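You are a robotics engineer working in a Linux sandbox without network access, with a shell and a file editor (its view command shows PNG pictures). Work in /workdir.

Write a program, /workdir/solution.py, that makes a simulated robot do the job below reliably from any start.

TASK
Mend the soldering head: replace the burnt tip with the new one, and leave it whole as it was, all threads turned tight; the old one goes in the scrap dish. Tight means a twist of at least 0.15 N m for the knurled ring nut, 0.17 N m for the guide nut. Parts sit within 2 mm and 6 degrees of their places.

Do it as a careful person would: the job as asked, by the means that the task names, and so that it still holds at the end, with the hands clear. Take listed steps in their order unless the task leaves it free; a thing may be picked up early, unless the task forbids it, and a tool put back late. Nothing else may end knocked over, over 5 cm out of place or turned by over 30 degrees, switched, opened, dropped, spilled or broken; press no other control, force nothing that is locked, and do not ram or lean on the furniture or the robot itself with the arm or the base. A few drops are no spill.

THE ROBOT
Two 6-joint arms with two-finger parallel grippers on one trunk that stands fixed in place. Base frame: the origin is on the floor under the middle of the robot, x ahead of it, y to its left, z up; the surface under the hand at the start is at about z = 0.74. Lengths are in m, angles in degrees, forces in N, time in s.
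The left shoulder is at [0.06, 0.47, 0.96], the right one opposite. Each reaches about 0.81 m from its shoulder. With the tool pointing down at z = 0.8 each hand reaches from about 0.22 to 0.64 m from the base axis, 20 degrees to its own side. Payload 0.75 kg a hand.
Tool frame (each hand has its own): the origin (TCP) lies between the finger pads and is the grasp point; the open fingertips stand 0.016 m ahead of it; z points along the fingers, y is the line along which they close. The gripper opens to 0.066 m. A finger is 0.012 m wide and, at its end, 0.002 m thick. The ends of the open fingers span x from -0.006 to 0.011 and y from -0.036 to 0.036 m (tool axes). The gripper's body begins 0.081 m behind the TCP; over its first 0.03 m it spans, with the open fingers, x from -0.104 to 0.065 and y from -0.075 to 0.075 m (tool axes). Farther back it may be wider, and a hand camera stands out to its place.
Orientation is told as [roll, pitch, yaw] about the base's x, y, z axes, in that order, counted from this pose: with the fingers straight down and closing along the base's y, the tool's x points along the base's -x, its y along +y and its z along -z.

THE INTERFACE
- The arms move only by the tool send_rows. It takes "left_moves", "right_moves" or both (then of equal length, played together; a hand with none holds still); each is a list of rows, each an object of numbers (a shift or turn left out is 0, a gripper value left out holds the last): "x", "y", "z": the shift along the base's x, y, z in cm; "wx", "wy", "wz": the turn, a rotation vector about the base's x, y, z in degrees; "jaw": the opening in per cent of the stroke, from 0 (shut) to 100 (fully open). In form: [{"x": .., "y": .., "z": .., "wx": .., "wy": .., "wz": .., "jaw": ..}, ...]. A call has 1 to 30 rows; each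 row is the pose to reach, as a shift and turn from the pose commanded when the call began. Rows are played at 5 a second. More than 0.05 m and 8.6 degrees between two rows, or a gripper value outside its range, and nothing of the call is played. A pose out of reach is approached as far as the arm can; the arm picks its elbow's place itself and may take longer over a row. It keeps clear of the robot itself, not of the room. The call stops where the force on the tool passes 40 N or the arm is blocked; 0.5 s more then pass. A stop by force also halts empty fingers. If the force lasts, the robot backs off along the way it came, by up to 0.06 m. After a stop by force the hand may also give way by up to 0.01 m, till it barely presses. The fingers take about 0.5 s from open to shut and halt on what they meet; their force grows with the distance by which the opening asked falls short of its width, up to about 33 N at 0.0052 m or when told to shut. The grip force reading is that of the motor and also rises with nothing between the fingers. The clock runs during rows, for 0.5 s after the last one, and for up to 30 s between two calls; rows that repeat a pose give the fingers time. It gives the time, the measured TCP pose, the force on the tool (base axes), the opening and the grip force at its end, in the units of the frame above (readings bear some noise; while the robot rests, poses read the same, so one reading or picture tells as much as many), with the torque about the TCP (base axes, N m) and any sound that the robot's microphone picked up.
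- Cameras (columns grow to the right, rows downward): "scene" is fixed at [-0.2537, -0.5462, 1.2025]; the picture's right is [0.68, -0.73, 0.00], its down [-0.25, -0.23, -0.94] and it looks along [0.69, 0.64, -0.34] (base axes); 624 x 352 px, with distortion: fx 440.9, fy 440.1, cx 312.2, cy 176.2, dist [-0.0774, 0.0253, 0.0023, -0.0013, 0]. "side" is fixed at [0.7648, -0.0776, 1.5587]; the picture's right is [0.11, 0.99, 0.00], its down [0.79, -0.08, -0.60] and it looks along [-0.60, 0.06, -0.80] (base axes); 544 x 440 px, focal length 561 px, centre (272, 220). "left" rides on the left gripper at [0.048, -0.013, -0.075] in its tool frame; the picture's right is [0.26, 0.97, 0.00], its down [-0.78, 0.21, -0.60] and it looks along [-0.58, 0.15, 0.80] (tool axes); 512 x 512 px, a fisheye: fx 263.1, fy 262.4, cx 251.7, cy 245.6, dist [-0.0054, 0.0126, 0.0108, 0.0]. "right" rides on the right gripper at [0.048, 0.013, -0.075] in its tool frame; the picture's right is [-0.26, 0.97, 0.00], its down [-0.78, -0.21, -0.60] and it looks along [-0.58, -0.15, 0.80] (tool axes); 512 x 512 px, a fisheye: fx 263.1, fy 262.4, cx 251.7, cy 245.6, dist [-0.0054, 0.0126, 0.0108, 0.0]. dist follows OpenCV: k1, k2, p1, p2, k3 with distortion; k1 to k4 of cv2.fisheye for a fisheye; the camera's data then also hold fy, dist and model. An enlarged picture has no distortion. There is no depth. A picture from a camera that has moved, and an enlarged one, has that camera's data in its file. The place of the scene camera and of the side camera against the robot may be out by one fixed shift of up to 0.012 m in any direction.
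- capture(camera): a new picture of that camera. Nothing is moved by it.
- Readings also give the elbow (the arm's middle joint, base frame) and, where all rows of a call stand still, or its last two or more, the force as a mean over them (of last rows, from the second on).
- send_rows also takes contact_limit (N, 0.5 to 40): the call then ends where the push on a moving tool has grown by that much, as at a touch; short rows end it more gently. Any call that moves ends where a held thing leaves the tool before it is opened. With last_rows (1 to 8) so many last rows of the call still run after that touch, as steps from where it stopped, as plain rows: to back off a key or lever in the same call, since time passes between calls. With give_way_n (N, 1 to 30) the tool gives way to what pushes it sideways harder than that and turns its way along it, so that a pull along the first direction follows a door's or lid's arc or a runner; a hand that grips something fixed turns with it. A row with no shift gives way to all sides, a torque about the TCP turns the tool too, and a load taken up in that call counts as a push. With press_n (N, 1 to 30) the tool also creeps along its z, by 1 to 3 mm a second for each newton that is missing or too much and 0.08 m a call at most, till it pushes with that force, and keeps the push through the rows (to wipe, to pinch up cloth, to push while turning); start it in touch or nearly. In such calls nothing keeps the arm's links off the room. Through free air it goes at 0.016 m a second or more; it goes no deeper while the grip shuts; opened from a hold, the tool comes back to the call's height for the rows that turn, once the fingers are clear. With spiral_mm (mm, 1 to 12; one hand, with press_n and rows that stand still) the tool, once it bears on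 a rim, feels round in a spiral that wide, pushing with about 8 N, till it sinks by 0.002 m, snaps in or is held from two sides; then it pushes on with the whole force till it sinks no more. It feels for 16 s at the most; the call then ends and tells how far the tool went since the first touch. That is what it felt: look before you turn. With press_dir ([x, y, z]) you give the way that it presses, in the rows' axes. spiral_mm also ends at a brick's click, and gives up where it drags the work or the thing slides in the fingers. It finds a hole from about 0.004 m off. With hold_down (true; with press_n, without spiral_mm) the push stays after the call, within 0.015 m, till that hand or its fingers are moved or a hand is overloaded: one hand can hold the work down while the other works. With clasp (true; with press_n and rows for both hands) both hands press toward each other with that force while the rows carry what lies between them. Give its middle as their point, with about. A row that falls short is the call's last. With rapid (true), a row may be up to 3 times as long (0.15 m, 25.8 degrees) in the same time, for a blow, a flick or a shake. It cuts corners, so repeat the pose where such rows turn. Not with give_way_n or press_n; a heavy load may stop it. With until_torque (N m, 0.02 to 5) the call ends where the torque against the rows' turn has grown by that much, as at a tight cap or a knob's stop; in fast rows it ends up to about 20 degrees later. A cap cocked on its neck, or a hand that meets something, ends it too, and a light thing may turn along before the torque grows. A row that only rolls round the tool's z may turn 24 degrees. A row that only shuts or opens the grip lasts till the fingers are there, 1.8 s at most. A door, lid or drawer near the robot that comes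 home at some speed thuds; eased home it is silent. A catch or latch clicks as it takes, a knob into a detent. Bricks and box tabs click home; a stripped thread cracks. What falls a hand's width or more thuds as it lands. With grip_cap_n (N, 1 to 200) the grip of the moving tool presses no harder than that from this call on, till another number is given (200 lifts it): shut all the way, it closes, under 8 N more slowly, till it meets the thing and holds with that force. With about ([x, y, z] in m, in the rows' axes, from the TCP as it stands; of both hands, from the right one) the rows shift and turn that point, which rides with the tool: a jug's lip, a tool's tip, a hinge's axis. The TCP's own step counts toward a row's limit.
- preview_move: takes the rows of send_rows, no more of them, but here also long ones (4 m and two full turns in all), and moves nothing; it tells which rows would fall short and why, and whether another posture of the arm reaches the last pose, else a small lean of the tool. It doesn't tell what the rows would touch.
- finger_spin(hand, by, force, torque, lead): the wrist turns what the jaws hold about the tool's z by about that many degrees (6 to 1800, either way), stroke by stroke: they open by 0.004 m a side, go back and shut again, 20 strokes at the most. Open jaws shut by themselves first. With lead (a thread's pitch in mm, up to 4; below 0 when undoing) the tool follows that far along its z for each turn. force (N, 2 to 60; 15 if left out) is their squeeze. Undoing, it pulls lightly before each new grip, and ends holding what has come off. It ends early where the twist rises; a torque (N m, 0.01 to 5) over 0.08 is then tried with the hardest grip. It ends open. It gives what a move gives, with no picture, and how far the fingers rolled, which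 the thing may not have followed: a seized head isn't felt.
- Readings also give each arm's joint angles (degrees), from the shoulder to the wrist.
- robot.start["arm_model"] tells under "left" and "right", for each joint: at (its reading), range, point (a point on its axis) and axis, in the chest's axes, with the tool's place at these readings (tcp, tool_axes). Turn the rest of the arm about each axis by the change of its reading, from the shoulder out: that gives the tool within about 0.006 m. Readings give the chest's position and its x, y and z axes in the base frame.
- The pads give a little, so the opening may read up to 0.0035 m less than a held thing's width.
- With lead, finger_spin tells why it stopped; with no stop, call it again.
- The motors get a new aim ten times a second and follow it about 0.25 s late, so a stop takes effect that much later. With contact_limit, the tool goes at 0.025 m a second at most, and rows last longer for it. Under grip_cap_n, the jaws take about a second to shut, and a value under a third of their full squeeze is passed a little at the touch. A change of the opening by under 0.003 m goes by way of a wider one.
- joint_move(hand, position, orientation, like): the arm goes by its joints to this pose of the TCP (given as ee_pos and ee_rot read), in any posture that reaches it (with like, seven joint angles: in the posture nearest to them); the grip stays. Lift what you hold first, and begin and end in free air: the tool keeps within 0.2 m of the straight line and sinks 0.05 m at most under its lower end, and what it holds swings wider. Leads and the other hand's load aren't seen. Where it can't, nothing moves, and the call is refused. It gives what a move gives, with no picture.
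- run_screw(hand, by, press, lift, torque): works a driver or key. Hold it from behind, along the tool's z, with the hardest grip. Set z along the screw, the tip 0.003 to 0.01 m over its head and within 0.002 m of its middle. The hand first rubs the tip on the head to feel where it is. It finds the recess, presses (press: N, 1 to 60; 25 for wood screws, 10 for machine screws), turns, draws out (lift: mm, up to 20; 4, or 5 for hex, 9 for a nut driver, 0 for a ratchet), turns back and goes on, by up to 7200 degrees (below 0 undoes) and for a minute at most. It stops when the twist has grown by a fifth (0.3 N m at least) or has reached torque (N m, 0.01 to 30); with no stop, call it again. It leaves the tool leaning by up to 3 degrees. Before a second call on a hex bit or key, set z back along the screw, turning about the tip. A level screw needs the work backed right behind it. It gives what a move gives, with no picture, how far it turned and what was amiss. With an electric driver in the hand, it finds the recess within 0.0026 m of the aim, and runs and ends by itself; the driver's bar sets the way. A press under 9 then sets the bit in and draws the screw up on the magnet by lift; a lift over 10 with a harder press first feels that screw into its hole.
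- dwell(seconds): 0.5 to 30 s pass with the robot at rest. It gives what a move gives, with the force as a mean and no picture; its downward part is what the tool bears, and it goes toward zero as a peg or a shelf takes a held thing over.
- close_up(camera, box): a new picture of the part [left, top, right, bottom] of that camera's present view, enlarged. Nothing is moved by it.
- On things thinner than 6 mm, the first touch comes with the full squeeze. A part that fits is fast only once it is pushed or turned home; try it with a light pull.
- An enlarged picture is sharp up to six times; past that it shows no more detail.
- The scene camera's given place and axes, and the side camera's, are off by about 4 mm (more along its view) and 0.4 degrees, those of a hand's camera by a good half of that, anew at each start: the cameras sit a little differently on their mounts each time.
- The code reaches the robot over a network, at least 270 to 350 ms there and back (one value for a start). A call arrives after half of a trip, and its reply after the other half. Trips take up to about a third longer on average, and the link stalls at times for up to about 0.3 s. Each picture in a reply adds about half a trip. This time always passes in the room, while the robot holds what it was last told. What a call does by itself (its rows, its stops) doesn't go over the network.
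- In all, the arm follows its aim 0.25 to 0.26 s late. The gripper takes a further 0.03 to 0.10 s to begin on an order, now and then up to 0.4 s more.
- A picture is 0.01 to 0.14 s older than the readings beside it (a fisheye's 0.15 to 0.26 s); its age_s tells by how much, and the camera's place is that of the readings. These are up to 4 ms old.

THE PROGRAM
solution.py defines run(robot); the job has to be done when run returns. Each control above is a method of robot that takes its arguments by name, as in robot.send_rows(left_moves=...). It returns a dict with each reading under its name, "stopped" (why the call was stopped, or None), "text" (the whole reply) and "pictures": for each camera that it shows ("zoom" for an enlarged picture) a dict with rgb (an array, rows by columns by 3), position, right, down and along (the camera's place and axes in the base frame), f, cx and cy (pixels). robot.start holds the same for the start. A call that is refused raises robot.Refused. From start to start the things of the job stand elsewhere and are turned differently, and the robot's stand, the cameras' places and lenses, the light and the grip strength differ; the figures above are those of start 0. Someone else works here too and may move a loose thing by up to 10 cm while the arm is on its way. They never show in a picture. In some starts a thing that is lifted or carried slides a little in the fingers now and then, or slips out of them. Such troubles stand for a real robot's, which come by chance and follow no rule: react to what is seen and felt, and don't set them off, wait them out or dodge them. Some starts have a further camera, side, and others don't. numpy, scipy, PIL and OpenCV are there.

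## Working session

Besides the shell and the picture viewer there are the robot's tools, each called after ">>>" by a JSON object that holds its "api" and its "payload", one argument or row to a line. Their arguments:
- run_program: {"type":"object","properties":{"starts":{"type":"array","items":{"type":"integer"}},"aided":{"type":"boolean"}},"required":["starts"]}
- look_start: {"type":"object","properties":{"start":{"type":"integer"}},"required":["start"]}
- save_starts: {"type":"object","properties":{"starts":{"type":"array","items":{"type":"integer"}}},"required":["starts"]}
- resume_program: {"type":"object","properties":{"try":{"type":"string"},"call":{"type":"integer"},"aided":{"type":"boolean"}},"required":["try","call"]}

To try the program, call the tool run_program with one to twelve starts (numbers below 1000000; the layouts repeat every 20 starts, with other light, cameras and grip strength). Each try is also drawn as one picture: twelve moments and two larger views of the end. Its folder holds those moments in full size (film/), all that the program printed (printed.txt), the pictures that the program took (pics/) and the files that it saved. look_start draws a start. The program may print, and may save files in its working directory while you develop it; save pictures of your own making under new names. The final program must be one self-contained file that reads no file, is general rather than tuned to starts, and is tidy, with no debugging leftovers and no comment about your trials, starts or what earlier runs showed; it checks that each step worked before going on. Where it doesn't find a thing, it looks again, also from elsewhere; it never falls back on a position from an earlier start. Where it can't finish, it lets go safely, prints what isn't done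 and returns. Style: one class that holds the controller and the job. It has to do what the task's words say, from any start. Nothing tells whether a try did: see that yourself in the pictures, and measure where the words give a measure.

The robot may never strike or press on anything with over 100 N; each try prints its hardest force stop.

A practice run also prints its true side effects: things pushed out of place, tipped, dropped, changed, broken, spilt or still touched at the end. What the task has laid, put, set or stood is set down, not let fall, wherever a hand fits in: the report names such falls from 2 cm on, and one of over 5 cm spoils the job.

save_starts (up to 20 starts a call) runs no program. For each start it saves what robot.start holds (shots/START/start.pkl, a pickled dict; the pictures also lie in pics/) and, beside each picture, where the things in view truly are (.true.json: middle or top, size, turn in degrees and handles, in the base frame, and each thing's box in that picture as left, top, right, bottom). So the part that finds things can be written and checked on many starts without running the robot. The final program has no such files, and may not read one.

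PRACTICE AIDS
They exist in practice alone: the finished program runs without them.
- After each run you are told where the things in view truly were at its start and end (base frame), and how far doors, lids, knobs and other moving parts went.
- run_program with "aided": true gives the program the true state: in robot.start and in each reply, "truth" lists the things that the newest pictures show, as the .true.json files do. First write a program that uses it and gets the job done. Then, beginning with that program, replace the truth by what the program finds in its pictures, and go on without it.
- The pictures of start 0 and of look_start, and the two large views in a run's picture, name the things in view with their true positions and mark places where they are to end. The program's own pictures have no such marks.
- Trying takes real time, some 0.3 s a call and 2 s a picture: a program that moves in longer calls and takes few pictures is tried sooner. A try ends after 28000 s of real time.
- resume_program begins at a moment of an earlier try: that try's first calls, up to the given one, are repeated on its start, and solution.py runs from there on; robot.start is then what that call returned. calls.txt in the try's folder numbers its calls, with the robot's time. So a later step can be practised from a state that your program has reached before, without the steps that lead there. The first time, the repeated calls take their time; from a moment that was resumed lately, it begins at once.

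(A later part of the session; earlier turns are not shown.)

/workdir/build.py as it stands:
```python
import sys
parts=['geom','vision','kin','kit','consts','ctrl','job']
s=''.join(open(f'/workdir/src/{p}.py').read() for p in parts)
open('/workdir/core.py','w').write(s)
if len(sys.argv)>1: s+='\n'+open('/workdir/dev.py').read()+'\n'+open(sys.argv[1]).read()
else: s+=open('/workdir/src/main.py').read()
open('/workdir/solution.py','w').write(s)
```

```bash
cd /workdir && cat src/ctrl.py
```

```text
# ---------------------------------------------------------------- the controller and the job

class Trouble(Exception):
    """A step that could not be done; `missing` is a thing that has to be found before the next try."""

    def __init__(self, text, missing=None):
        super().__init__(text)
        self.missing = missing


class SolderingHeadRepair:
    """Keeps a tree of frames (arms, cameras, things) whose places a Kalman filter takes from pictures."""

    def __init__(self, robot):
        self.robot = robot
        self.frames, self.doubt = [], np.zeros((0, 0))
        self.arms = [self.new_arm(name) for name in ("left", "right")]
        self.board = self.new_frame("board", None, np.eye(4), np.zeros(6), BOARD, (0, 0, 750), large=True)
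        self.stand = self.new_frame("stand", self.board, np.eye(4), (1, 1, 0, 0, 0, 1), STAND, (0, -10, 790), True)
        self.dish = self.new_frame("scrap dish", self.board, np.eye(4), np.zeros(6), DISH, 10 * EZ)

        self.guide_nut = self.new_part("guide nut", GUIDE_NUT, STUD + 858 * EZ, height=14, width=23.2, opening=32,
                                       hold=(0, 0, 13), ledges=(6,), thread=6.0, pitch=1.0, stroke=70,
                                       stances=(-90, 90), shelf=(-60, 145), falls=((90, 12.5), (180, 14)))
        self.guide = self.new_part("wire guide", GUIDE, STUD + 848 * EZ, height=34, width=17.3, opening=32,
                                   hold=(0, 19, 12), ledges=(22, 8), headings=(-90, 90), shelf=(0, 150))
        self.ring_nut = self.new_part("ring nut", RING_NUT, 825 * EZ, height=16, width=23.8, opening=34,
                                      hold=(0, 0, 10.5), ledges=(62.5, 29.5), thread=4.5, pitch=0.75, stroke=180,
                                      stances=range(-180, 180, 30), shelf=(-58, 194), falls=((90, 13), (180, 16.5)))
        self.sleeve = self.new_part("sleeve", SLEEVE, 834 * EZ, height=36, width=11.2, opening=26,
                                    hold=(0, 0, 31), ledges=(67, 52), shelf=(-58, 194), falls=((94, 13),), squeeze=11)
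        self.old_tip, self.new_tip = (
            self.new_part(name, TIP, 832 * EZ, height=60, width=7.5, opening=24, hold=(0, 0, 36), ledges=(25.4,),
                          shelf=SPARE_SHELVES[0], falls=((92, 6.1),))
            for name in ("burnt tip", "new tip"))
        self.assume(self.new_tip, self.board, NEW_TIP_SEAT, (0.6, 0.6, 0.1, 0.5, 0.5, 0))
        self.parts = [self.guide_nut, self.guide, self.ring_nut, self.sleeve, self.old_tip, self.new_tip]
        self.sense(robot.start)

    # ------------------------------------------------------------ frames and their doubt

    def new_frame(self, name, parent, place, spread, solids=(), middle=(0, 0, 0), large=False):
        frame = Record(name=name, parent=parent, place=place, solids=solids, middle=np.array(middle, float),
                       large=large, chain=None, slot=slice(len(self.doubt), len(self.doubt) + 6))
        self.doubt = block_diag(self.doubt, np.diag(np.square(spread, dtype=float)))
        self.frames.append(frame)
        return frame

    def new_arm(self, name):
        start = self.robot.start
        chain = chain_of(start["arm_model"][name], np.array(start["chest position"]) * 1000)
        root = self.new_frame(f"{name} shoulder", None, np.eye(4), (3, 3, 3, 0, 0, 0))
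        arm = self.new_frame(name, root, None, SLIP, middle=(3, 0, 0))
        mount = inverse(chain.tool) @ view_of(start["pictures"][name]).told
        camera = self.new_frame(f"{name} camera", arm, mount, (2, 2, 2, 0.2, 0.2, 0.2))
        vars(arm).update(chain=chain, camera=camera, told_mount=mount, slip=np.zeros(6), seen_at=chain.at,
                         aim=chain.at, aim_known=False, lags=LAGS.copy(), load=None, parked=False,
                         undoing=-np.sign(chain.axes[5] @ chain.tool[:3, 2]) * ROLL)
        return arm

    def new_part(self, name, solids, home, height, headings=None, thread=0.0, falls=(), squeeze=HARDEST_GRIP, **traits):
        """A part of the head.

        hold: the point that goes between the pads; width, opening: finger gaps on it and round it;
        ledges: heights over its seat at which it may catch going on; shelf: where it waits on the pad;
        headings: the only ones at which a part that is not round can be held;
        falls: the ways in which it rests when it has fallen over;
        thread, pitch: of a nut; stroke, stances: the free turn of the hand, and headings of its middle.
        """
        part = self.new_frame(name, self.stand, pose(home), (0.2, 0.2, 0.1, 0, 0, 0), solids, height / 2 * EZ)
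        vars(part).update(traits, home=pose(home), height=height, headings=headings, thread=thread,
                          falls=falls, squeeze=squeeze)
        return part

    def where(self, frame):
        """Believed pose of a frame in the base frame; an arm's frame is that of its tool."""
        own = forward(frame.chain, frame.joints + frame.slip) if frame.chain else frame.place
        return own if frame.parent is None else self.where(frame.parent) @ own

    def slopes(self, frame):
        """How a frame shifts and turns (base axes) with each value that the filter estimates."""
        if frame is None:
            return np.zeros((6, len(self.doubt)))
        slopes = self.slopes(frame.parent)
        if frame.chain:
            tool, own = forward(frame.chain, frame.joints + frame.slip, True)
            slopes[:, frame.slot] = adjoint(pose(tool[:3, 3])) @ own
        else:
            slopes[:, frame.slot] = adjoint(self.where(frame) @ pose(frame.middle))
        return slopes

    def slopes_between(self, frame, other):
        """The same against another frame, in the first one's axes and about its middle."""
        return adjoint(inverse(self.where(frame) @ pose(frame.middle))) @ (self.slopes(frame) - self.slopes(other))

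    def revise(self, change):
        for frame in self.frames:
            step = change[frame.slot]
            if frame.chain:
                frame.slip = frame.slip + step
            else:
                frame.place = frame.place @ about(frame.middle, step[3:], step[:3])

    def loosen(self, frame, spread, axes=None):
        """Admits that a frame may have moved by that much, in its own axes or in those of a base pose."""
        into = np.eye(6) if axes is None else adjoint(inverse(self.where(frame) @ pose(frame.middle)) @ axes)
        self.doubt[frame.slot, frame.slot] += into @ np.diag(np.square(spread)) @ into.T

    def assume(self, frame, parent, place, spread):
        """Puts a frame at a place of another one, in whose axes the spread is told; what was believed is forgotten."""
        frame.parent, frame.place = parent, place
        self.doubt[frame.slot], self.doubt[:, frame.slot] = 0, 0
        self.loosen(frame, spread, self.where(frame) @ pose(frame.middle, place[:3, :3].T))

    def attach(self, frame, parent):
        """Lets a frame, where it is, ride on another one."""
        change = np.eye(len(self.doubt))
        change[frame.slot] = self.slopes_between(frame, parent)
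        self.doubt = change @ self.doubt @ change.T
        frame.parent, frame.place = parent, inverse(self.where(parent)) @ self.where(frame)

    def spin(self, part, place):
        """Redraws the frame of a round part, turned about its axis so that it has this base pose."""
        turn = inverse(self.where(part)) @ place
        change = np.eye(len(self.doubt))
        change[part.slot, part.slot] = adjoint(inverse(turn))
        self.doubt = change @ self.doubt @ change.T
        part.place = part.place @ turn

    # ------------------------------------------------------------ readings and moves

    def sense(self, reply):
        for arm in self.arms:
            read = lambda key: np.array(reply[f"{arm.name}_{key}"], float)
            axes = Rotation.from_euler("xyz", read("ee_rot"), degrees=True).as_matrix() @ pointing(0)
            arm.joints = solve(arm.chain, pose(read("ee_pos") * 1000, axes), read("joint angles")[arm.chain.moving])[0]
            arm.gap, arm.force, arm.torque = read("finger_gap") * 1000, read("contact_force"), read("wrist_torque")
            arm.solids = fingers(arm.gap)
        return reply

    def hand(self, arm, joints):
        """True pose of the tool at these joint readings."""
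        return arm.parent.place @ forward(arm.chain, joints + arm.slip)

    def joints_for(self, arm, goal, near=None):
        """Joint readings at which the tool truly is at `goal`, else None; without `near`, wrist unflipped."""
        start = PARKED if near is None else near + arm.slip
        joints, miss = solve(arm.chain, inverse(arm.parent.place) @ goal, start)
        joints = joints - arm.slip
        low, high = arm.chain.range.T + [[2], [-2]]
        if near is None:
            joints[5], low[3:], high[3:] = wrap(joints[5]), (-80, 12, -165), (80, 120, 165)
        return joints if miss < 0.05 and ((low < joints) & (joints < high)).all() else None

    def wrist_from_shoulder(self, arm, goal):
        return apply(goal, WRIST) - apply(arm.parent.place, arm.chain.points[1])

    def leant(self, arm, goal):
        """The tool pose, leaning outward as far as the arm needs to reach it."""
        for _ in range(60):
            reach = self.wrist_from_shoulder(arm, goal)
            if np.linalg.norm(reach) < LONGEST_REACH:
                break
            goal = about(apply(goal, 8 * EZ), unit(np.cross(goal[:3, 2], reach))) @ goal
        return goal

    def swing_to(self, arm, joints):
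        """Free-air move by the joints; it also makes the commanded pose known."""
        goal = forward(arm.chain, joints)
        angles = Rotation.from_matrix(goal[:3, :3] @ pointing(0)).as_euler("xyz", degrees=True)
        like = np.zeros(7)
        like[arm.chain.moving] = joints
        self.sense(self.robot.joint_move(hand=arm.name, position=(goal[:3, 3] / 1000).tolist(),
                                         orientation=angles.tolist(), like=like.tolist()))
        arm.aim, arm.aim_known = joints.copy(), True

    def regain_aim(self, arm):
        if not arm.aim_known:
            self.swing_to(arm, arm.joints + arm.lags.mean(0))

    def send(self, arm, aims, gaps=None, **options):
        """Plays commanded joint angles, and finger gaps, as rows; returns why they stopped early."""
        steps, last = [], arm.aim
        for aim, gap in zip(aims, gaps or [None] * len(aims)):
            way = difference(forward(arm.chain, last), forward(arm.chain, aim))
            most = 8.3 if np.any(aim[:5] != last[:5]) else 23.5
            count = math.ceil(max(np.linalg.norm(way[:3]) / 45, np.linalg.norm(way[3:]) / most, 1))
            steps += [(part_way, gap) for part_way in np.linspace(last, aim, count + 1)[1:]]
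            last = aim
        for first in range(0, len(steps), 30):
            origin, rows = forward(arm.chain, arm.aim), []
            for aim, gap in steps[first:first + 30]:
                way = difference(origin, forward(arm.chain, aim)) * [0.1, 0.1, 0.1, 1, 1, 1]
                rows.append(dict(zip(("x", "y", "z", "wx", "wy", "wz"), way.tolist())))
                if gap is not None:
                    rows[-1]["jaw"] = 100 * gap / STROKE
            stop = self.sense(self.robot.send_rows(**{f"{arm.name}_moves": rows}, **options))["stopped"]
            arm.aim = aim
            if stop or "press_n" in options:
                arm.aim, arm.aim_known = arm.joints + np.clip(0, *arm.lags), False
            if arm.load and (arm.gap < arm.load.width - 4 or "left the tool" in (stop or "")):
                self.lose(arm)
            if stop:
                return stop
        return None

    def follow(self, arm, path, gap=None, free=True):
        """Leads the joints along a path, taking up each one's friction lag where it sets off."""
        at, lag, aims = arm.joints, arm.aim - arm.joints, []
        way = np.zeros(6, int)
        for joints in path:
            way = np.where(np.abs(joints - at) > STILL, np.sign(joints - at), way).astype(int)
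            at = np.where(np.abs(joints - at) > STILL, joints, at)
            aims.append((at, way))
        sets_off = np.array([next((way[k] for _, way in aims if way[k]), 0) for k in range(6)])
        lag_for = lambda way: np.where(way == 0, lag, np.where(way > 0, arm.lags[1], arm.lags[0]))
        aims = [arm.joints + lag_for(sets_off)] + [at + lag_for(np.where(way, way, sets_off)) for at, way in aims]
        before, farthest = arm.joints, aims[-1]
        aims += [farthest, at + arm.lags.mean(0)]
        stop = self.send(arm, aims, [gap] * len(aims))
        if stop:
            raise Trouble(f"the {arm.name} arm was {stop}")
        for k in np.flatnonzero(np.abs(at - before) > 2 * STILL) if free and arm.aim_known else ():
            side = int(way[k] > 0)
            learnt = arm.lags[side, k] + LEARNING[k] * (farthest[k] - arm.joints[k] - arm.lags[side, k])
            arm.lags[side, k] = np.clip(learnt, LAGS[side, k] - LAG_PLAY[k], LAGS[side, k] + LAG_PLAY[k])

    def glide(self, arm, goal, speed=100.0, gap=None, free=True):
        """Moves the tool on a straight line, leaning it where the arm would fall short."""
        start = self.where(arm)
        way = difference(start, goal)
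        path = [arm.joints]
        for share in eased(max(7 * np.linalg.norm(way[:3]) / speed, np.linalg.norm(way[3:]) / 5)):
            path.append(self.joints_for(arm, self.leant(arm, between(start, goal, share)), path[-1]))
            if path[-1] is None:
                raise Trouble(f"the {arm.name} hand cannot reach {np.round(goal[:3, 3])}")
        self.follow(arm, path[1:], gap, free)

    def sweep(self, arm, goal):
        """Moves through free air to a tool pose, with each joint turning evenly."""
        start, joints = arm.joints, self.joints_for(arm, self.leant(arm, goal))
        if joints is None:
            raise Trouble(f"the {arm.name} arm has no posture for {np.round(goal[:3, 3])}")
        way = difference(self.where(arm), self.hand(arm, joints))
        count = max(np.linalg.norm(way[:3]) / 27, np.linalg.norm(way[3:]) / 5, np.abs(joints - start).max() / 7)
        self.follow(arm, [start + share * (joints - start) for share in eased(count)])

    def miss(self, arm, goal, point):
        """Shift that `point` of the tool still has to make, and the turn, to be at `goal`."""
        now = self.where(arm)
        return np.r_[apply(goal, point) - apply(now, point), difference(now, goal)[3:]]

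    def nudge(self, arm, goal, point):
        """Brings a point of the tool over its goal with the wrist alone, whose steps are finest."""
        miss = self.miss(arm, goal, point)
        slopes = np.array([self.miss(arm, self.hand(arm, arm.joints + step), point) for step in np.eye(6)[3:]]).T
        weights = np.array([1, 1, 0.05, 0.3, 0.3, 0.3])
        step = np.linalg.lstsq(slopes * weights[:, None], miss * weights, rcond=None)[0]
        step = np.r_[0, 0, 0, step * (np.abs(step) > STILL[3:] / 2)]
        lag = np.where(step > 0, arm.lags[1], arm.lags[0])
        self.send(arm, [np.where(step != 0, arm.joints + step + lag, arm.aim)])

    def settle(self, arm, goal, across, point=(0, 0, 10), height=1.6):
        """Corrects till a point of the tool is that near its goal, asking less with each try."""
        for patience in np.linspace(1, 1.6, 12):
            miss = self.miss(arm, goal, point) / patience
            if np.linalg.norm(miss[:2]) > max(2.2, across) or abs(miss[2]) > height or np.linalg.norm(miss[3:]) > 1:
                self.glide(arm, goal, 30)
            elif np.linalg.norm(miss[:2]) > across:
                self.nudge(arm, goal, point)
            else:
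                return

    def set_gap(self, arm, gap, squeeze=HARDEST_GRIP):
        self.send(arm, [arm.aim] * 2, [gap] * 2, grip_cap_n=squeeze)

    # ------------------------------------------------------------ seeing

    def picture(self, arm):
        return self.noted(arm, self.robot.capture(camera=arm.name)["pictures"][arm.name])

    def enlarged(self, whole, point, size):
        """Close-up of `size` mm around a point, from the camera that took the whole picture."""
        spot = apply(inverse(self.where(whole.arm.camera)), point)
        half = np.clip(whole.focal[0] * math.atan2(size / 2, np.linalg.norm(spot)), 43, 130)
        u, v = np.clip(project(whole, spot), half, whole.size - half)
        window = [int(u - half), int(v - half), int(u + half), int(v + half)]
        return self.noted(whole.arm, self.robot.close_up(camera=whole.arm.name, box=window)["pictures"]["zoom"])

    def noted(self, arm, picture):
        """View of a hand camera; the farther the arm has moved, the less its calibration is trusted."""
        view = view_of(picture)
        view.arm = arm
        arm.joints = solve(arm.chain, view.told @ inverse(arm.told_mount), arm.joints)[0]
        moved = 0.03 + min(np.linalg.norm((arm.joints - arm.seen_at) * [1, 1, 1, 0.5, 0.5, 0.2]) / 30, 1.0)
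        arm.seen_at = arm.joints
        self.loosen(arm, SLIP_DRIFT * math.sqrt(moved))
        self.loosen(arm.parent, ROOT_DRIFT * math.sqrt(moved))
        return view

    def in_the_way(self, view, *bodies):
        """Poses in camera axes and solids of all that may hide these bodies."""
        back = inverse(self.where(view.arm.camera))
        things = [(thing, thing.solids) for thing in (self.board, self.stand, self.dish, *self.parts)]
        things += [(arm, fingers(arm.gap, -70)) for arm in self.arms]
        return [(back @ self.where(thing), solids) for thing, solids in things if thing not in bodies]

    def observe(self, view, body, near=None, least=0.45):
        """Fits a body's outline to a view and, if it agrees, revises all frames by it.

        `near` is its pose in camera axes, where a search has told that already.
        """
        camera = view.arm.camera
        expect = lambda: inverse(self.where(camera)) @ self.where(body)
        slopes = self.slopes_between(body, camera)
        sight = apply(inverse(expect()), np.zeros(3)) - body.middle
        depth, turn = (0.001, 0.04) if body.large else (0.005, 0.3)
        floor = block_diag(0.06 ** 2 * np.eye(3) + np.outer(sight, sight) * depth ** 2, np.eye(3) * turn ** 2)
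        doubt = slopes @ self.doubt @ slopes.T + floor
        others = self.in_the_way(view, body)
        if near is None:
            fit = track(view, expect(), doubt, body, others)
        else:
            fit = fit_pose(view, near, expect(), doubt, body, others)
        miss = offset(expect(), fit.place, body.middle)
        fit.surprise = math.sqrt(miss @ np.linalg.solve(doubt, miss))
        view.fit = fit
        if fit.agreement < least or fit.points < 25 or fit.surprise > 7:
            return False
        gain = self.doubt @ slopes.T @ np.linalg.inv(doubt)
        self.revise(gain @ miss)
        left = offset(expect(), fit.place, body.middle) - (miss - slopes @ gain @ miss)
        self.revise(gain @ left)
        self.doubt = self.doubt - gain @ (doubt - fit.doubt) @ gain.T
        return True

    def look(self, arm):
        """Takes a picture, and from it the hand's place against as much of the kit as is in view."""
        view = self.picture(arm)
        for widening in (1, 3):
            shown = {body.name: (self.observe(view, body), view.fit.points) for body in (self.stand, self.board)}
            if not any(points > 180 and not seen for seen, points in shown.values()):
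                return view
            if not shown["board"][0]:
                self.loosen(arm, widening * 5 * SLIP_DRIFT)
            self.loosen(self.stand, widening * np.array([2, 2, 0, 0, 0, 1.5]))
        if not any(seen for seen, _ in shown.values()):
            raise Trouble(f"the {arm.name} camera does not see the kit")
        return view

    def inspect(self, whole, part, least=0.45):
        """Takes a part's place from a close-up; tells whether it was seen."""
        middle, size = apply(self.where(part), part.middle), 90 if part.headings else max(50, 1.6 * part.height)
        return self.observe(self.enlarged(whole, middle, size), part, least=least)
```

```bash
cd /workdir && sed -n 232,330p src/job.py; cat src/consts.py src/kit.py src/main.py
```

```text
        points = np.r_[finger_points(arm.gap), GRIPPER_BODY]
        if arm.load:
            points = np.r_[points, apply(arm.load.place, lattice((-12, 12), (-12, 12), (-9, arm.load.height)))]
        return raised(goal, max(OVERHEAD - apply(goal, points)[:, 2].min(), 0))

    def rise(self, arm):
        self.regain_aim(arm)
        above = self.overhead(arm, self.where(arm))
        if above[2, 3] > self.where(arm)[2, 3] + 6:
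            self.glide(arm, above, 130)

    def park(self, arm):
        if not arm.parked:
            self.rise(arm)
            self.swing_to(arm, PARKED)
            arm.parked = True

    def travel(self, arm, goal):
        """Takes the hand, above everything, to the place over `goal`; the other arm makes way."""
        for other in self.arms:
            if other is not arm:
                self.park(other)
        arm.parked = False
        self.rise(arm)
        self.sweep(arm, self.overhead(arm, goal))

    def reach_round(self, arm, part, goal):
        """Brings the open fingers round a part; `goal()` tells the tool pose as it is known by now."""
        hover = part.height - part.hold[2] + 17
        self.travel(arm, goal())
        self.look(arm)
        self.glide(arm, raised(goal(), hover), 130, part.opening)
        if not self.inspect(self.look(arm), part):
            raise Trouble(f"the {part.name} is not where it was", part)
        self.settle(arm, self.leant(arm, raised(goal(), hover - 3)), 1.5, height=5)
        self.glide(arm, goal(), 40)
        self.settle(arm, goal(), 0.6)

    # ------------------------------------------------------------ carrying

    def lose(self, arm):
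        part, arm.load = arm.load, None
        self.attach(part, self.board)
        raise Trouble(f"the {part.name} left the fingers", part)

    def take(self, part, arm, grip):
        """Grips a part and draws it off its seat."""
        self.reach_round(arm, part, lambda: self.where(part) @ grip)
        self.set_gap(arm, 0, part.squeeze)
        if abs(arm.gap - part.width) > 2:
            self.set_gap(arm, part.opening)
            raise Trouble(f"the fingers did not close on the {part.name}", part)
        seat = part.parent
        self.attach(part, arm)
        self.loosen(part, (0.4, 0.4, 0.4, 1, 1.5, 1), self.where(arm) @ pose(8 * EZ))
        arm.load, start = part, self.where(arm)
        if self.ring_nut.parent is part:
            self.assume(self.ring_nut, part, inverse(part.home) @ self.ring_nut.home, (0.2, 0.2, 0.2, 1.5, 1.5, 0))
        self.glide(arm, raised(start, 12), 30)
        if arm.force[2] < -7:
            self.glide(arm, start, 30, free=False)
            self.let_go(arm, seat)
            raise Trouble(f"the {part.name} is stuck")
        self.glide(arm, raised(start, max(part.ledges[0] + 8, 22)), 60)

    def let_go(self, arm, support):
        part, arm.load = arm.load, None
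        self.attach(part, support)
        self.set_gap(arm, part.opening)

    def look_at(self, arm, site):
        """Looks at the kit, and makes sure of the dish if that is the site."""
        view = self.look(arm)
        if site.frame is self.dish and not self.observe(view, self.dish, least=0.35) and view.fit.points > 30:
            raise Trouble("the scrap dish is not where it was", self.dish)
        return view

    def line_up(self, arm, goal, site):
        """Holds the load at `goal()`, by pictures of both the load and the site."""
        part = arm.load
        for _ in range(3):
            self.loosen(part, (0.3, 0.05, 1.0, 0.2, 1.5, 0.2), self.where(arm) @ pose(8 * EZ))
            whole = self.look_at(arm, site)
            if not self.inspect(whole, part):
                self.loosen(part, (3, 0.3, 5, 1, 8, 1), self.where(arm) @ pose(8 * EZ))
                self.inspect(whole, part)
            far = self.miss(arm, goal(), part.place[:3, 3])
            self.settle(arm, goal(), site.across, part.place[:3, 3])
            if np.linalg.norm(far[:2]) < 5 and np.linalg.norm(far[3:]) < 3:
                return

    def slide_on(self, arm, goal, site):
        """Lowers the load past its ledges, feeling round where it catches; tells whether it got down."""
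        foot = arm.load.place[:3, 3]
        height = lambda: -self.miss(arm, goal(0), foot)[2]
        for ledge in site.ledges:
            if height() > ledge - 2.5:
                self.glide(arm, goal(max(ledge - 7, -1.5)), 25, free=False)
            if height() > ledge - 2.5:


# ---------------------------------------------------------------- how the arms behave

STROKE = 66.0
HARDEST_GRIP = 200
LONGEST_REACH = 594.0    # from the shoulder to the wrist
PARKED = np.array([10.0, 0, 90, 0, 90, 10])
ROLL = np.eye(6)[5]
# Commanded minus reached joint angle after a move downward (first row) and upward (second row).
LAGS = np.array([[-0.15, -1.9, -0.85, -0.18, -0.2, -0.18], [0.12, -0.25, -0.1, 0.18, 0.2, 0.18]])
LAG_PLAY = np.array([0.15, 0.7, 0.4, 0.12, 0.15, 0.12])
LEARNING = np.array([0.3, 0.5, 0.25, 0.15, 0.15, 0.15])
STILL = np.array([0.025, 0.08, 0.06, 0.06, 0.06, 0.15])
# How far the true joint angles lie from their readings, and how that changes over a long move.
SLIP = (1, 1, 1, 2.5, 2.5, 3)
SLIP_DRIFT = np.array([0.03, 0.05, 0.05, 0.15, 0.15, 0.15])
ROOT_DRIFT = np.array([0.4, 0.4, 0.5, 0, 0, 0])
# Leans of the hand against a part's axis with which the part is fitted.
LEANS = (0, 3, 6, 10, 15, 20, 25, 30, 35, -3, -6, -15, -25, -35)
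CERTAIN = 0.55    # share of an outline that must agree with a picture for a part to count as found
# Twist readings (N m) that tell of a nut that meets its seat, and of one that is well past tight.
SNUG, TIGHT = 0.1, 0.29


# ---------------------------------------------------------------- the kit and the hand
# The board and the stand have their origin on the floor, under the soldering head's axis.

STUD = np.array([0.0, -70.0, 0.0])
HOLDER = np.array([72.0, 165.0, 0.0])
NEW_TIP_BLOCK = np.array([50.0, -180.0, 0.0])
TABLE_TOP, BOARD_TOP = 740.0, 748.0
NEW_TIP_SEAT = pose(NEW_TIP_BLOCK + BOARD_TOP * EZ)
UPRIGHT = (0, 0)
SPARE_SHELVES = ((60, 215), (75, 115), (-28, 125), (-60, -215), (0, -245))
OVERHEAD = 925.0    # what moves above this height passes over the whole kit


def block_with_hole(at, radius):
    return [box((at[0] - 20, at[0] + 20), (at[1] - 20, at[1] + 20), (BOARD_TOP, 762)),
            lathe([], [(radius, 762)], at)]


BOARD = [
    box((-109.8, 109.8), (-279.7, 240), (TABLE_TOP, BOARD_TOP), 1.1),
    box((-90.4, 34.4), (110.1, 220.2), (BOARD_TOP, 750.8)),      # pad
    *block_with_hole(HOLDER, 8.3),
    *block_with_hole(NEW_TIP_BLOCK, 6.7),
]
STAND = [
    box((-54, 54), (-83.9, 83.9), (BOARD_TOP, 761.6), 1.0),      # base
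    box((-18.95, 18.95), (-24.7, 24.7), (757, 804), 1.25),       # body of the head
    box((19.35, 26.8), (-29.7, 29.7), (761, 775.5)),             # rails
    box((-26.8, -19.35), (-29.7, 29.7), (761, 775.5)),
    box((-7.75, 7.75), (-79.75, -25), (777.7, 793.6)),           # arm and post of the guide
    box((-7.75, 7.75), (-79.75, -46.35), (793, 847.8)),
    lathe([(9, 804), (9, 818), (5.85, 818), (5.85, 830), (5, 830), (5, 832), (2, 832), (2, 856.6), (1.3, 857.4)],
          [(9, 804), (9, 818), (5, 832)]),                       # collar, thread and heater rod
    lathe([(3, 848), (3, 869), (2, 870)], [(3, 848), (2, 870)], STUD),
    lathe([(2, 848), (2, 854.5), (1, 856)], [(2, 848), (1, 856)], (0, -52, 0)),    # dowel pin
]

# Each loose part has its origin in the middle of its foot.
TIP = [lathe([(6.1, 0.2), (6.1, 1.6), (4.5, 2), (4.5, 44.2), (3.45, 50.6), (0.9, 60)], [(6.1, 0.2)])]
SLEEVE = [lathe([(7.6, 0.2), (7.6, 1.6), (6.2, 2), (6.2, 35.6), (4.8, 36)],
                [(7.6, 0.2), (6.2, 2), (6.2, 35.6), (4.8, 36)])]
RING_NUT = [lathe([(13.1, 0.8), (13.1, 11), (13, 11), (13, 16), (12.5, 16.5)], [(13.1, 0.8), (12.5, 16.5), (6.55, 16.5)])]
GUIDE_NUT = [lathe([(6.9, 0), (6.9, 5.4), (12.5, 5.4), (12.5, 13.5), (11.8, 14)], [(12.5, 5.4), (12.5, 13.5), (3.33, 14.05)])]
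WIRE = [(0, 28.8, 34), (0, 28.8, 52.8), (0, 32.8, 56.6), (0, 46.4, 58.4), (0, 66.7, 48.1)]
GUIDE = [box((-9, 9), (-12, 32), (0, 10)), box((-9, 9), (25.7, 32), (9, 34)),
         lathe([], [(2.3, 10)], (0, 18.1, 0)), lathe([], [(3.3, 10)]), *(rod(a, b, 1.6) for a, b in zip(WIRE, WIRE[1:]))]
DISH = [box((-47, 47), (-32, 32), (0, 4), creases=False),
        *(box((-48, 48), (y - 2, y + 2), (0, 20), 1.0) for y in (-33, 33)),
        *(box((x - 2, x + 2), (-33, 33), (0, 20), 1.0) for x in (-48, 48))]
# The table, and the space behind the board in which the leaflet stands.
SURROUNDINGS = [box((-900, 900), (-900, 900), (600, TABLE_TOP)),
                box((125, 500), (-400, 400), (TABLE_TOP, 1005), top=((284, 500), (-400, 400)))]
# Points on the gripper's body, its camera and the wrist, in the tool frame.
GRIPPER_BODY = np.r_[lattice(np.linspace(-104, 65, 12), np.linspace(-75, 75, 11), (-81, -111)),
                     lattice((35, 62), (-25, 0, 25), (-70,)), lattice((-50, 50), (-50, 50), (-160, -230))]
WRIST = np.array([0.0, 0.0, -200.0])


def resting(spot, floor, heading, rest):
    """Pose of a part on a level floor; `rest` is the tilt of its axis and the height of its origin."""
    return pose((spot[0], spot[1], floor + rest[1]), heading * EZ) @ pose(turn=rest[0] * EY)


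def fingers(gap, back=-25.0):
    """The two finger wedges in the tool frame, from their tips to `back`."""
    share = (16 - back) / 41
    x = (-1.9 - 14.6 * share, 8.0 + 7.9 * share)
    y = np.array([-0.1 + 4.1 * share, 1.7 + 18.7 * share]) + gap / 2
    return [box(x, side * y, (back, 16), top=((-1.9, 8.0), side * (gap / 2 + np.array([-0.1, 1.7]))), creases=False)
            for side in (1, -1)]


def finger_points(gap):
    edges = np.concatenate([finger.edges for finger in fingers(gap, -80)])
    return np.linspace(edges[:, 0], edges[:, 1], 13).reshape(-1, 3)


def pointing(heading, lean=0.0):
    """Tool axes with the fingers down, closing across `heading` and leaning out along it."""
    return (pose(turn=heading * EZ) @ pose(turn=-lean * EY))[:3, :3] @ np.diag([-1.0, 1.0, -1.0])


def run(robot):
    SolderingHeadRepair(robot).run()
```

```bash
cd /workdir && cat dev.py; cat full.py; cat mockf.py; cat lg.sh
```

```text
import pickle,os,time,glob,traceback
np.set_printoptions(linewidth=200,suppress=True,precision=2)
COLS=[(0,255,0),(0,0,255),(255,0,255),(0,255,255),(255,255,0),(0,128,255),(255,255,255)]
def draw(view,items,scale=1):
    im=cv2.resize(np.clip(view.rgb,0,255).astype(np.uint8)[:,:,::-1],None,fx=scale,fy=scale,interpolation=cv2.INTER_CUBIC)
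    for (place,solids,others),col in zip(items,COLS*5):
        e=outline(view,place,solids,others,7)
        for u in e.pixels: cv2.circle(im,tuple(int(x) for x in np.rint(((u+0.5)*scale-0.5)*16)),9,col,-1,cv2.LINE_AA,4)
    return im
LOG=open('log.txt','w',buffering=1)
def log(*a):print(*a,file=LOG)
class Spy:
    def __init__(s,robot,n=0): s.r=robot;s.n=n;s.start=robot.start;s.Refused=robot.Refused;s.truth={};s.last=robot.start;s.note(robot.start)
    def note(s,r):
        for t in r.get('truth') or []:
            if 'centre' in t:s.truth[t['name']]=dict(t,n=s.n)
    def __getattr__(s,k):
        f=getattr(s.r,k)
        def g(**a):
            s.n+=1;r=f(**a);s.note(r)
            if 't' in r:s.last=r
            if r.get('stopped'):log('  STOP',s.n,k,r['stopped'])
            if 'spiral_mm' in a:log('  SPIRAL',s.n,r['text'][:400].replace('\n',' | '))
            for l in r['text'].split('\n'):
                if 'sound' in l.lower() or 'heard' in l.lower():log('  SOUND',s.n,l)
            return r
        return g
MODELS={'board':'BOARD','stand':'STAND','guide nut':'GUIDE_NUT','wire guide':'GUIDE','ring nut':'RING_NUT','sleeve':'SLEEVE','burnt tip':'TIP','new tip':'TIP','scrap dish':'DISH'}
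TRUE={'stand':'service stand','ring nut':'knurled ring nut','sleeve':'tip sleeve','board':'brown kit board'}
class Dev(SolderingHeadRepair):
    pictures=True;stop_at=99;first=0
    def __init__(s,robot):
        super().__init__(Spy(robot));s.shown=None
    @classmethod
    def resume(cls,robot,path):
        s=cls.__new__(cls);d,n=pickle.load(open(path,'rb'));vars(s).update(d);s.robot=Spy(robot,n);s.shown=None
        fresh=SolderingHeadRepair(Record(start=pickle.load(open('/workdir/shots/0/start.pkl','rb'))))
        for f,g in zip(s.frames,fresh.frames):
            if f.name in MODELS:vars(f).update({k:v for k,v in vars(g).items() if k not in('parent','place')})
        if s.ring_nut.parent is s.stand and path.endswith('state_5.pkl'):s.attach(s.ring_nut,s.sleeve)
        return s
    def mark(s,name):
        s.flush();s.sense(s.robot.dwell(seconds=0.5))
        pickle.dump(({k:v for k,v in vars(s).items() if k not in('robot','shown')},s.robot.n),open(f'state_{name}.pkl','wb'));log('MARK',name,s.robot.n,'t',s.robot.last['t'],'wall',time.strftime('%X'))
    def attempt(s,name,step):
        k=([n for n,_ in s.steps()]+[name]).index(name)
        if k<s.first:return True
        if s.stop_at<=k<13:return False
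        if 0<k<13:s.mark(k)
        log('=====',k,name)
        def logged():
            try:step()
            except Exception as e:
                log('!!!!! TROUBLE',s.robot.n,repr(e),[f'{f.name}:{f.lineno}' for f in traceback.extract_tb(e.__traceback__)][1:]);raise
        ok=super().attempt(name,logged);s.flush();return ok
    def tr(s,f):
        t=s.robot.truth.get(TRUE.get(f.name,f.name));b=s.robot.truth.get('brown kit board')
        if t is None or b is None:return ''
        o=np.array(b['centre'])*[1000,1000,0]+[0,20,0]
        return f"TRUE[{t['n']}] {np.array(t['centre'])*1000-o} yaw {t['yaw']} tilt {t['tilt']}"
    def est(s,f):
        p=inverse(s.where(s.board))@s.where(f);return f"{apply(p,getattr(f,'height',0)/2*EZ)} z {p[:2,2]*57.3} yaw {heading_of(p):.1f}"
    def flush(s):
        if s.shown and s.pictures:
            view,n,th,poses,tag=s.shown
            cv2.imwrite(f'd{n:04d}_{tag}.jpg',draw(view,[(p,so,[t for t in th if t[0] is not p]) for p,so in th]),[1,88])
            pickle.dump(dict(view={k:(cv2.imencode('.png',v.astype(np.uint8))[1] if k=='rgb' else v) for k,v in vars(view).items() if k not in('arm','maps','smooth','fit','of_interest')},poses=poses,gaps={a.name:a.gap for a in s.arms},arm=view.arm.name,truth=dict(s.robot.truth)),open(f'v{n:04d}.pkl','wb'))
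        s.shown=None
    def keep(s,view,tag):
        if s.shown and s.shown[0] is not view:s.flush()
        b=inverse(s.where(view.arm.camera))
        s.shown=(view,view.n,s.in_the_way(view,None),{f.name:b@s.where(f) for f in s.frames},tag)
    def noted(s,arm,picture):
        v=super().noted(arm,picture);v.n=s.robot.n if s.robot.n else 9000+s.arms.index(arm);s.keep(v,arm.name[0]+('w' if v.model else 'z'));return v
    def observe(s,view,body,*a,**k):
        t=time.process_time();p=inverse(s.where(view.arm.camera))@s.where(body)
        ok=super().observe(view,body,*a,**k);f=view.fit
        log(f'{s.robot.n:4d} obs {view.arm.name[0]}{"w" if view.model else "z"} {body.name:10s}','ok ' if ok else 'NO ','ag %.2f n %d sur %.1f'%(f.agreement,f.points,f.surprise),offset(p,f.place,body.middle),'%.1fs'%(time.process_time()-t),*((s.est(body),s.tr(body)) if not body.large and not body.chain else ()))
        s.keep(view,view.arm.name[0]+('w' if view.model else 'z'));return ok
    def state(s,arm,tag=''):
        h=inverse(s.where(s.board))@s.where(arm);log(f'{s.robot.n:4d} {tag:8s} {arm.name[0]} tcp',h[:3,3],'z',h[:2,2]*57.3,'hd %.1f gap %.1f'%(wrap(heading_of(h)+180),arm.gap),'F',arm.force,'M',arm.torque,'q',np.round(arm.joints),'g',s.robot.last.get(arm.name+'_gripper_force'))
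    def settle(s,arm,goal,across,point=(0,0,10),height=1.6):
        n=s.robot.n;m=s.miss(arm,goal,point);super().settle(arm,goal,across,point,height);log(f'{s.robot.n:4d} settle {across} calls {s.robot.n-n}',m,'->',s.miss(arm,goal,point))
    def glide(s,arm,goal,speed=100.0,gap=None,free=True):
        z=s.where(arm)[2,3];super().glide(arm,goal,speed,gap,free)
        if not free or speed!=30 or goal[2,3]>z+8:s.state(arm,'glide');log('        miss',s.miss(arm,s.leant(arm,goal),(0,0,10))[:3])
    def follow(s,arm,path,gap=None,free=True):
        s.fol=(free,path[-1].copy(),arm.lags.copy())
        try:super().follow(arm,path,gap,free)
        finally:s.fol=None
    def send(s,arm,aims,gaps=None,**o):
        q,a=arm.joints.copy(),arm.aim.copy()
        try:return super().send(arm,aims,gaps,**o)
        finally:
            if getattr(s,'fol',None):
                with open('lag.pkl','ab') as f:pickle.dump(dict(n=s.robot.n,arm=arm.name,q0=q,a0=a,aims=np.array(aims),q=arm.joints,fol=s.fol,load=arm.load and arm.load.name,F=arm.force),f)
    def sweep(s,arm,*a,**k):super().sweep(arm,*a,**k);s.state(arm,'sweep')
    def set_gap(s,arm,*a):super().set_gap(arm,*a);s.state(arm,'gap')
    def twist(s,arm):
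        t=super().twist(arm);log(f'{s.robot.n:4d} twist %.3f roll %.1f aim %.1f'%(t,arm.joints[5],arm.aim[5]));return t
    def plan_carry(s,part,site,*a,**k):
        t=time.process_time();r=super().plan_carry(part,site,*a,**k);log('PLAN',part.name,r and (r[0].name,'lean %.0f'%lean_of(r[1]),site.frame.name,site.places[0][:3,3],'tilt %.0f'%tilt_of(site.places[0])),'%.1fs'%(time.process_time()-t));return r
    def plan_turning(s,nut,way):
        r=super().plan_turning(nut,way);log('PLAN turn',nut.name,r[0].name,'lean %.1f hd %.0f'%(lean_of(r[1]),heading_of(r[1])));return r
    def find_again(s,thing):
        log('FIND',s.robot.n,thing.name)
        try:super().find_again(thing)
        except Exception as e:log('!!!!! TROUBLE',s.robot.n,repr(e));raise
        log('FOUND',s.robot.n,thing.name,thing.parent.name,s.est(thing),'tilt %.0f'%tilt_of(thing.place),s.tr(thing))
_search=search
def search(view,back,places,tile,*a):
    t=time.process_time();f=_search(view,back,places,tile,*a)
    log('search %.1fs'%(time.process_time()-t),*['%.2f/%d%s t%.0f'%(x.agreement,x.points,np.round((inverse(back)@x.place)[:3,3]),tilt_of(inverse(back)@x.place)) for x in f[:4]]);return f
def run(robot):
    s=Dev(robot);s.run();s.flush()
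import sys,pickle,json,time,os
os.system('python build.py full.py')
os.makedirs('/tmp/mock',exist_ok=True);src=open('solution.py').read();os.chdir('/tmp/mock')
exec(src)
def truth(k):
    t={}
    for c in ('left','right','scene'):
        for x in json.load(open(f'/workdir/shots/{k}/pics/000_{c}.true.json'))['things']:
            if 'centre' in x:t[x['name']]=x
    return t
class Mock:
    class Refused(Exception):pass
    def __init__(s,k):
        s.start=pickle.load(open(f'/workdir/shots/{k}/start.pkl','rb'));s.t=0;s.q={};s.ch={};s.gap={};s.M={};s.m={};s.turn=0;s.worst=(99,None)
        for n in('left','right'):
            s.ch[n]=chain_of(s.start['arm_model'][n],np.array(s.start['chest position'])*1000);s.q[n]=s.ch[n].at.copy();s.gap[n]=66;s.M[n]=0;s.m[n]=s.ch[n].at.copy()
    def reply(s,stop=None):
        r=dict(t=s.t,text='',stopped=stop)
        for n in s.q:
            q=s.m[n]=np.clip(s.m[n],s.q[n]-LAGS[1],s.q[n]-LAGS[0]);p=forward(s.ch[n],q);j=np.zeros(7);j[s.ch[n].moving]=q
            r.update({n+'_ee_pos':p[:3,3]/1000,n+'_ee_rot':Rotation.from_matrix(p[:3,:3]@pointing(0)).as_euler('xyz',degrees=True),n+'_joint angles':j,n+'_finger_gap':s.gap[n]/1000,n+'_contact_force':np.zeros(3),n+'_wrist_torque':-s.M[n]*p[:3,2]})
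        return r
    def send_rows(s,left_moves=None,right_moves=None,**o):
        n='left' if left_moves else 'right';rows=left_moves or right_moves;assert 1<=len(rows)<=30
        p=forward(s.ch[n],s.q[n]);last=p;J=s.job;arm=J.arms[n=='right']
        for r in rows:
            g=about(p[:3,3],[r['wx'],r['wy'],r['wz']],[r['x']*10,r['y']*10,r['z']*10])@p
            d=difference(last,g);pure=np.linalg.norm(d[:3])<0.5
            assert np.linalg.norm(d[:3])<=50 and np.linalg.norm(d[3:])<=(24 if pure else 8.6),d
            last=g;q,m=solve(s.ch[n],g,s.q[n]);s.t+=0.2
            if m>0.5:print('   short',s.job.robot.n,m)
            dq=q[5]-s.q[n][5];s.q[n]=q;s.m[n]=np.clip(s.m[n],q-LAGS[1],q-LAGS[0])
            if 'jaw' in r:
                w=J.where(arm)[:3,3];near=min([p_ for p_ in J.parts if p_ is not J.old_tip or J.now!='x'],key=lambda p_:np.linalg.norm(apply(J.where(p_),p_.hold)-apply(J.hand(arm,s.m[n]),(3,0,8))))
                s.gap[n]=max(r['jaw']*.66,(arm.load or near).width)
            if s.gap[n]<24.5 and 'tighten' in J.now:
                s.turn+=abs(dq);s.M[n]=max(0,(s.turn-2160)*0.01)
                if 'until_torque' in o and s.M[n]>0.1:s.turn=2170;return s.reply('twist')
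            else:s.M[n]=0
            J.check(arm,s.m[n],s.gap[n])
        s.t+=0.8;return s.reply()
    def joint_move(s,hand,position,orientation,like):
        s.q[hand]=np.array(like)[s.ch[hand].moving];s.t+=2;return s.reply()
    def dwell(s,seconds):return s.reply()
class M(Dev):
    pictures=False;now=''
    def mark(s,n):pass
    def attempt(s,name,step):
        s.now=name;s.robot.r.turn=0;s.least=(99,'');s.maxq=np.zeros(6);n=s.robot.n;s.plans=[];t=time.process_time();ok=super().attempt(name,step)
        if VERB or s.least[0]<0.3 or 'tip' in name:print(f'  {name:38s} calls {s.robot.n-n:3d} clear %.1f %s'%s.least,s.plans,np.round(s.maxq),'%.0fs'%(time.process_time()-t))
        return ok
    def plan_carry(s,*a,**k):
        r=super().plan_carry(*a,**k);s.plans.append(r and (r[0].name,round(lean_of(r[1]))));return r
    def plan_turning(s,*a):
        r=super().plan_turning(*a);s.plans.append((r[0].name,round(lean_of(r[1]))));return r
    def check(s,arm,q,gap):
        h=s.hand(arm,q);s.maxq=np.maximum(s.maxq,np.abs(q))
        pts=apply(h,np.r_[finger_points(gap),GRIPPER_BODY])
        for th in (s.board,s.stand,s.dish,*s.parts):
            if th is arm.load or (arm.load and th.parent is arm.load) or (th in s.parts and gap<th.width+3 and np.linalg.norm(apply(s.where(th),th.hold)-apply(h,(3,0,8)))<6):continue
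            c=clearance(apply(inverse(s.where(th)),pts),th.solids).min()
            if c<s.least[0]:s.least=(c,th.name+f'@{s.robot.n}')
        c=clearance(apply(inverse(s.where(s.board)),pts),SURROUNDINGS).min()
        if c<s.least[0]:s.least=(c,f'room@{s.robot.n}')
    def survey(s):
        t=s.T;s.board.place=pose(np.array(t['burnt tip']['centre'])*[1000,1000,0]);d=t['scrap dish']
        s.dish.place=inverse(s.board.place)@pose(np.array(d['centre'])*1000-[0,0,10],d['yaw']*EZ)
    def look(s,arm):s.robot.n+=1;return None
    def inspect(s,w,p,least=0):s.robot.n+=1;return least==0
    def observe(s,*a,**k):return True
VERB=len(sys.argv)>2
class P(M):
    def take(s,part,arm,grip):
        s.hist.append(f'{arm.name[0]} L{lean_of(grip):.0f} t{lean_of(s.where(part)@grip):.0f}');part.parent=arm;part.place=inverse(grip);arm.load=part
    def put(s,arm,site,spot):
        p=arm.load;s.hist.append(f'-> {site.frame.name[:5]} {np.round(spot[:2,3])} tilt{tilt_of(spot):.0f} t{lean_of(s.where(site.frame)@spot@inverse(p.place)):.0f};')
        p.parent=s.stand if site.frame is s.stand else s.board;p.place=inverse(s.where(p.parent))@s.where(site.frame)@spot;arm.load=None
rng=np.random.default_rng(int(sys.argv[3]))
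name,ri=sys.argv[1],int(sys.argv[2])
for it in range(int(sys.argv[4])):
    k=rng.integers(20);r=Mock(k);s=P(r);r.job=s;s.T=truth(k);s.survey();s.hist=[];s.plans=[]
    part=getattr(s,name)
    for p in {'new_tip':(s.guide_nut,s.guide,s.sleeve,s.ring_nut),'old_tip':(s.guide_nut,s.guide,s.sleeve,s.ring_nut),'sleeve':(s.guide_nut,s.guide),'guide_nut':(),'guide':(s.guide_nut,)}[name]:s.assume(p,s.board,pose((*p.shelf,751)),np.zeros(6))
    if name=='new_tip':s.assume(s.old_tip,s.board,s.dish.place@pose((-22,0,10),92*EY),np.zeros(6))
    if name=='sleeve':s.attach(s.ring_nut,s.sleeve)
    c=np.array({'new_tip':[(0,0),(50,-180)],'old_tip':[(0,0)],'sleeve':[(0,0),(-58,194)],'guide_nut':[(0,-70),(-60,145)],'guide':[(0,-70),(0,150)]}[name]);c=c[rng.integers(len(c))]
    while 1:
        xy=c+rng.normal(size=2)*55;hd=rng.uniform(0,360);pl=resting(xy,s.floor_under(xy),hd,(UPRIGHT,*part.falls)[ri])
        ends=[apply(pl,z*EZ) for z in (0,part.height)]
        if all(s.room_for(part,e)>4 and abs(s.floor_under(e)-s.floor_under(xy))<4 for e in ends):break
    s.expect(part,s.board,pl,np.zeros(6));t=time.time()
    try:(s.scrap if name=='old_tip' else s.fit)(part);res='ok'
    except Trouble as e:res='FAIL '+str(e)
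    print(f'L{k}',np.round(xy),round(hd),'floor',round(s.floor_under(xy)),res,'%.0fs'%(time.time()-t),*s.hist)
#!/bin/bash
# lg.sh run start from to : log without the kit observations
awk -v a="$3" -v b="$4" '/^=====/{k=$2} k>=a&&k<=b' runs/$1_start$2/log.txt | grep -v "obs .w board      ok" | grep -v "obs .w stand      ok" | grep -v "^PLAN.*xx" | cut -c1-${W:-200} | sed 's/  */ /g'
```

```bash
cd /workdir && python build.py full.py && cp -r src src_032
```

```text
(no output)
```

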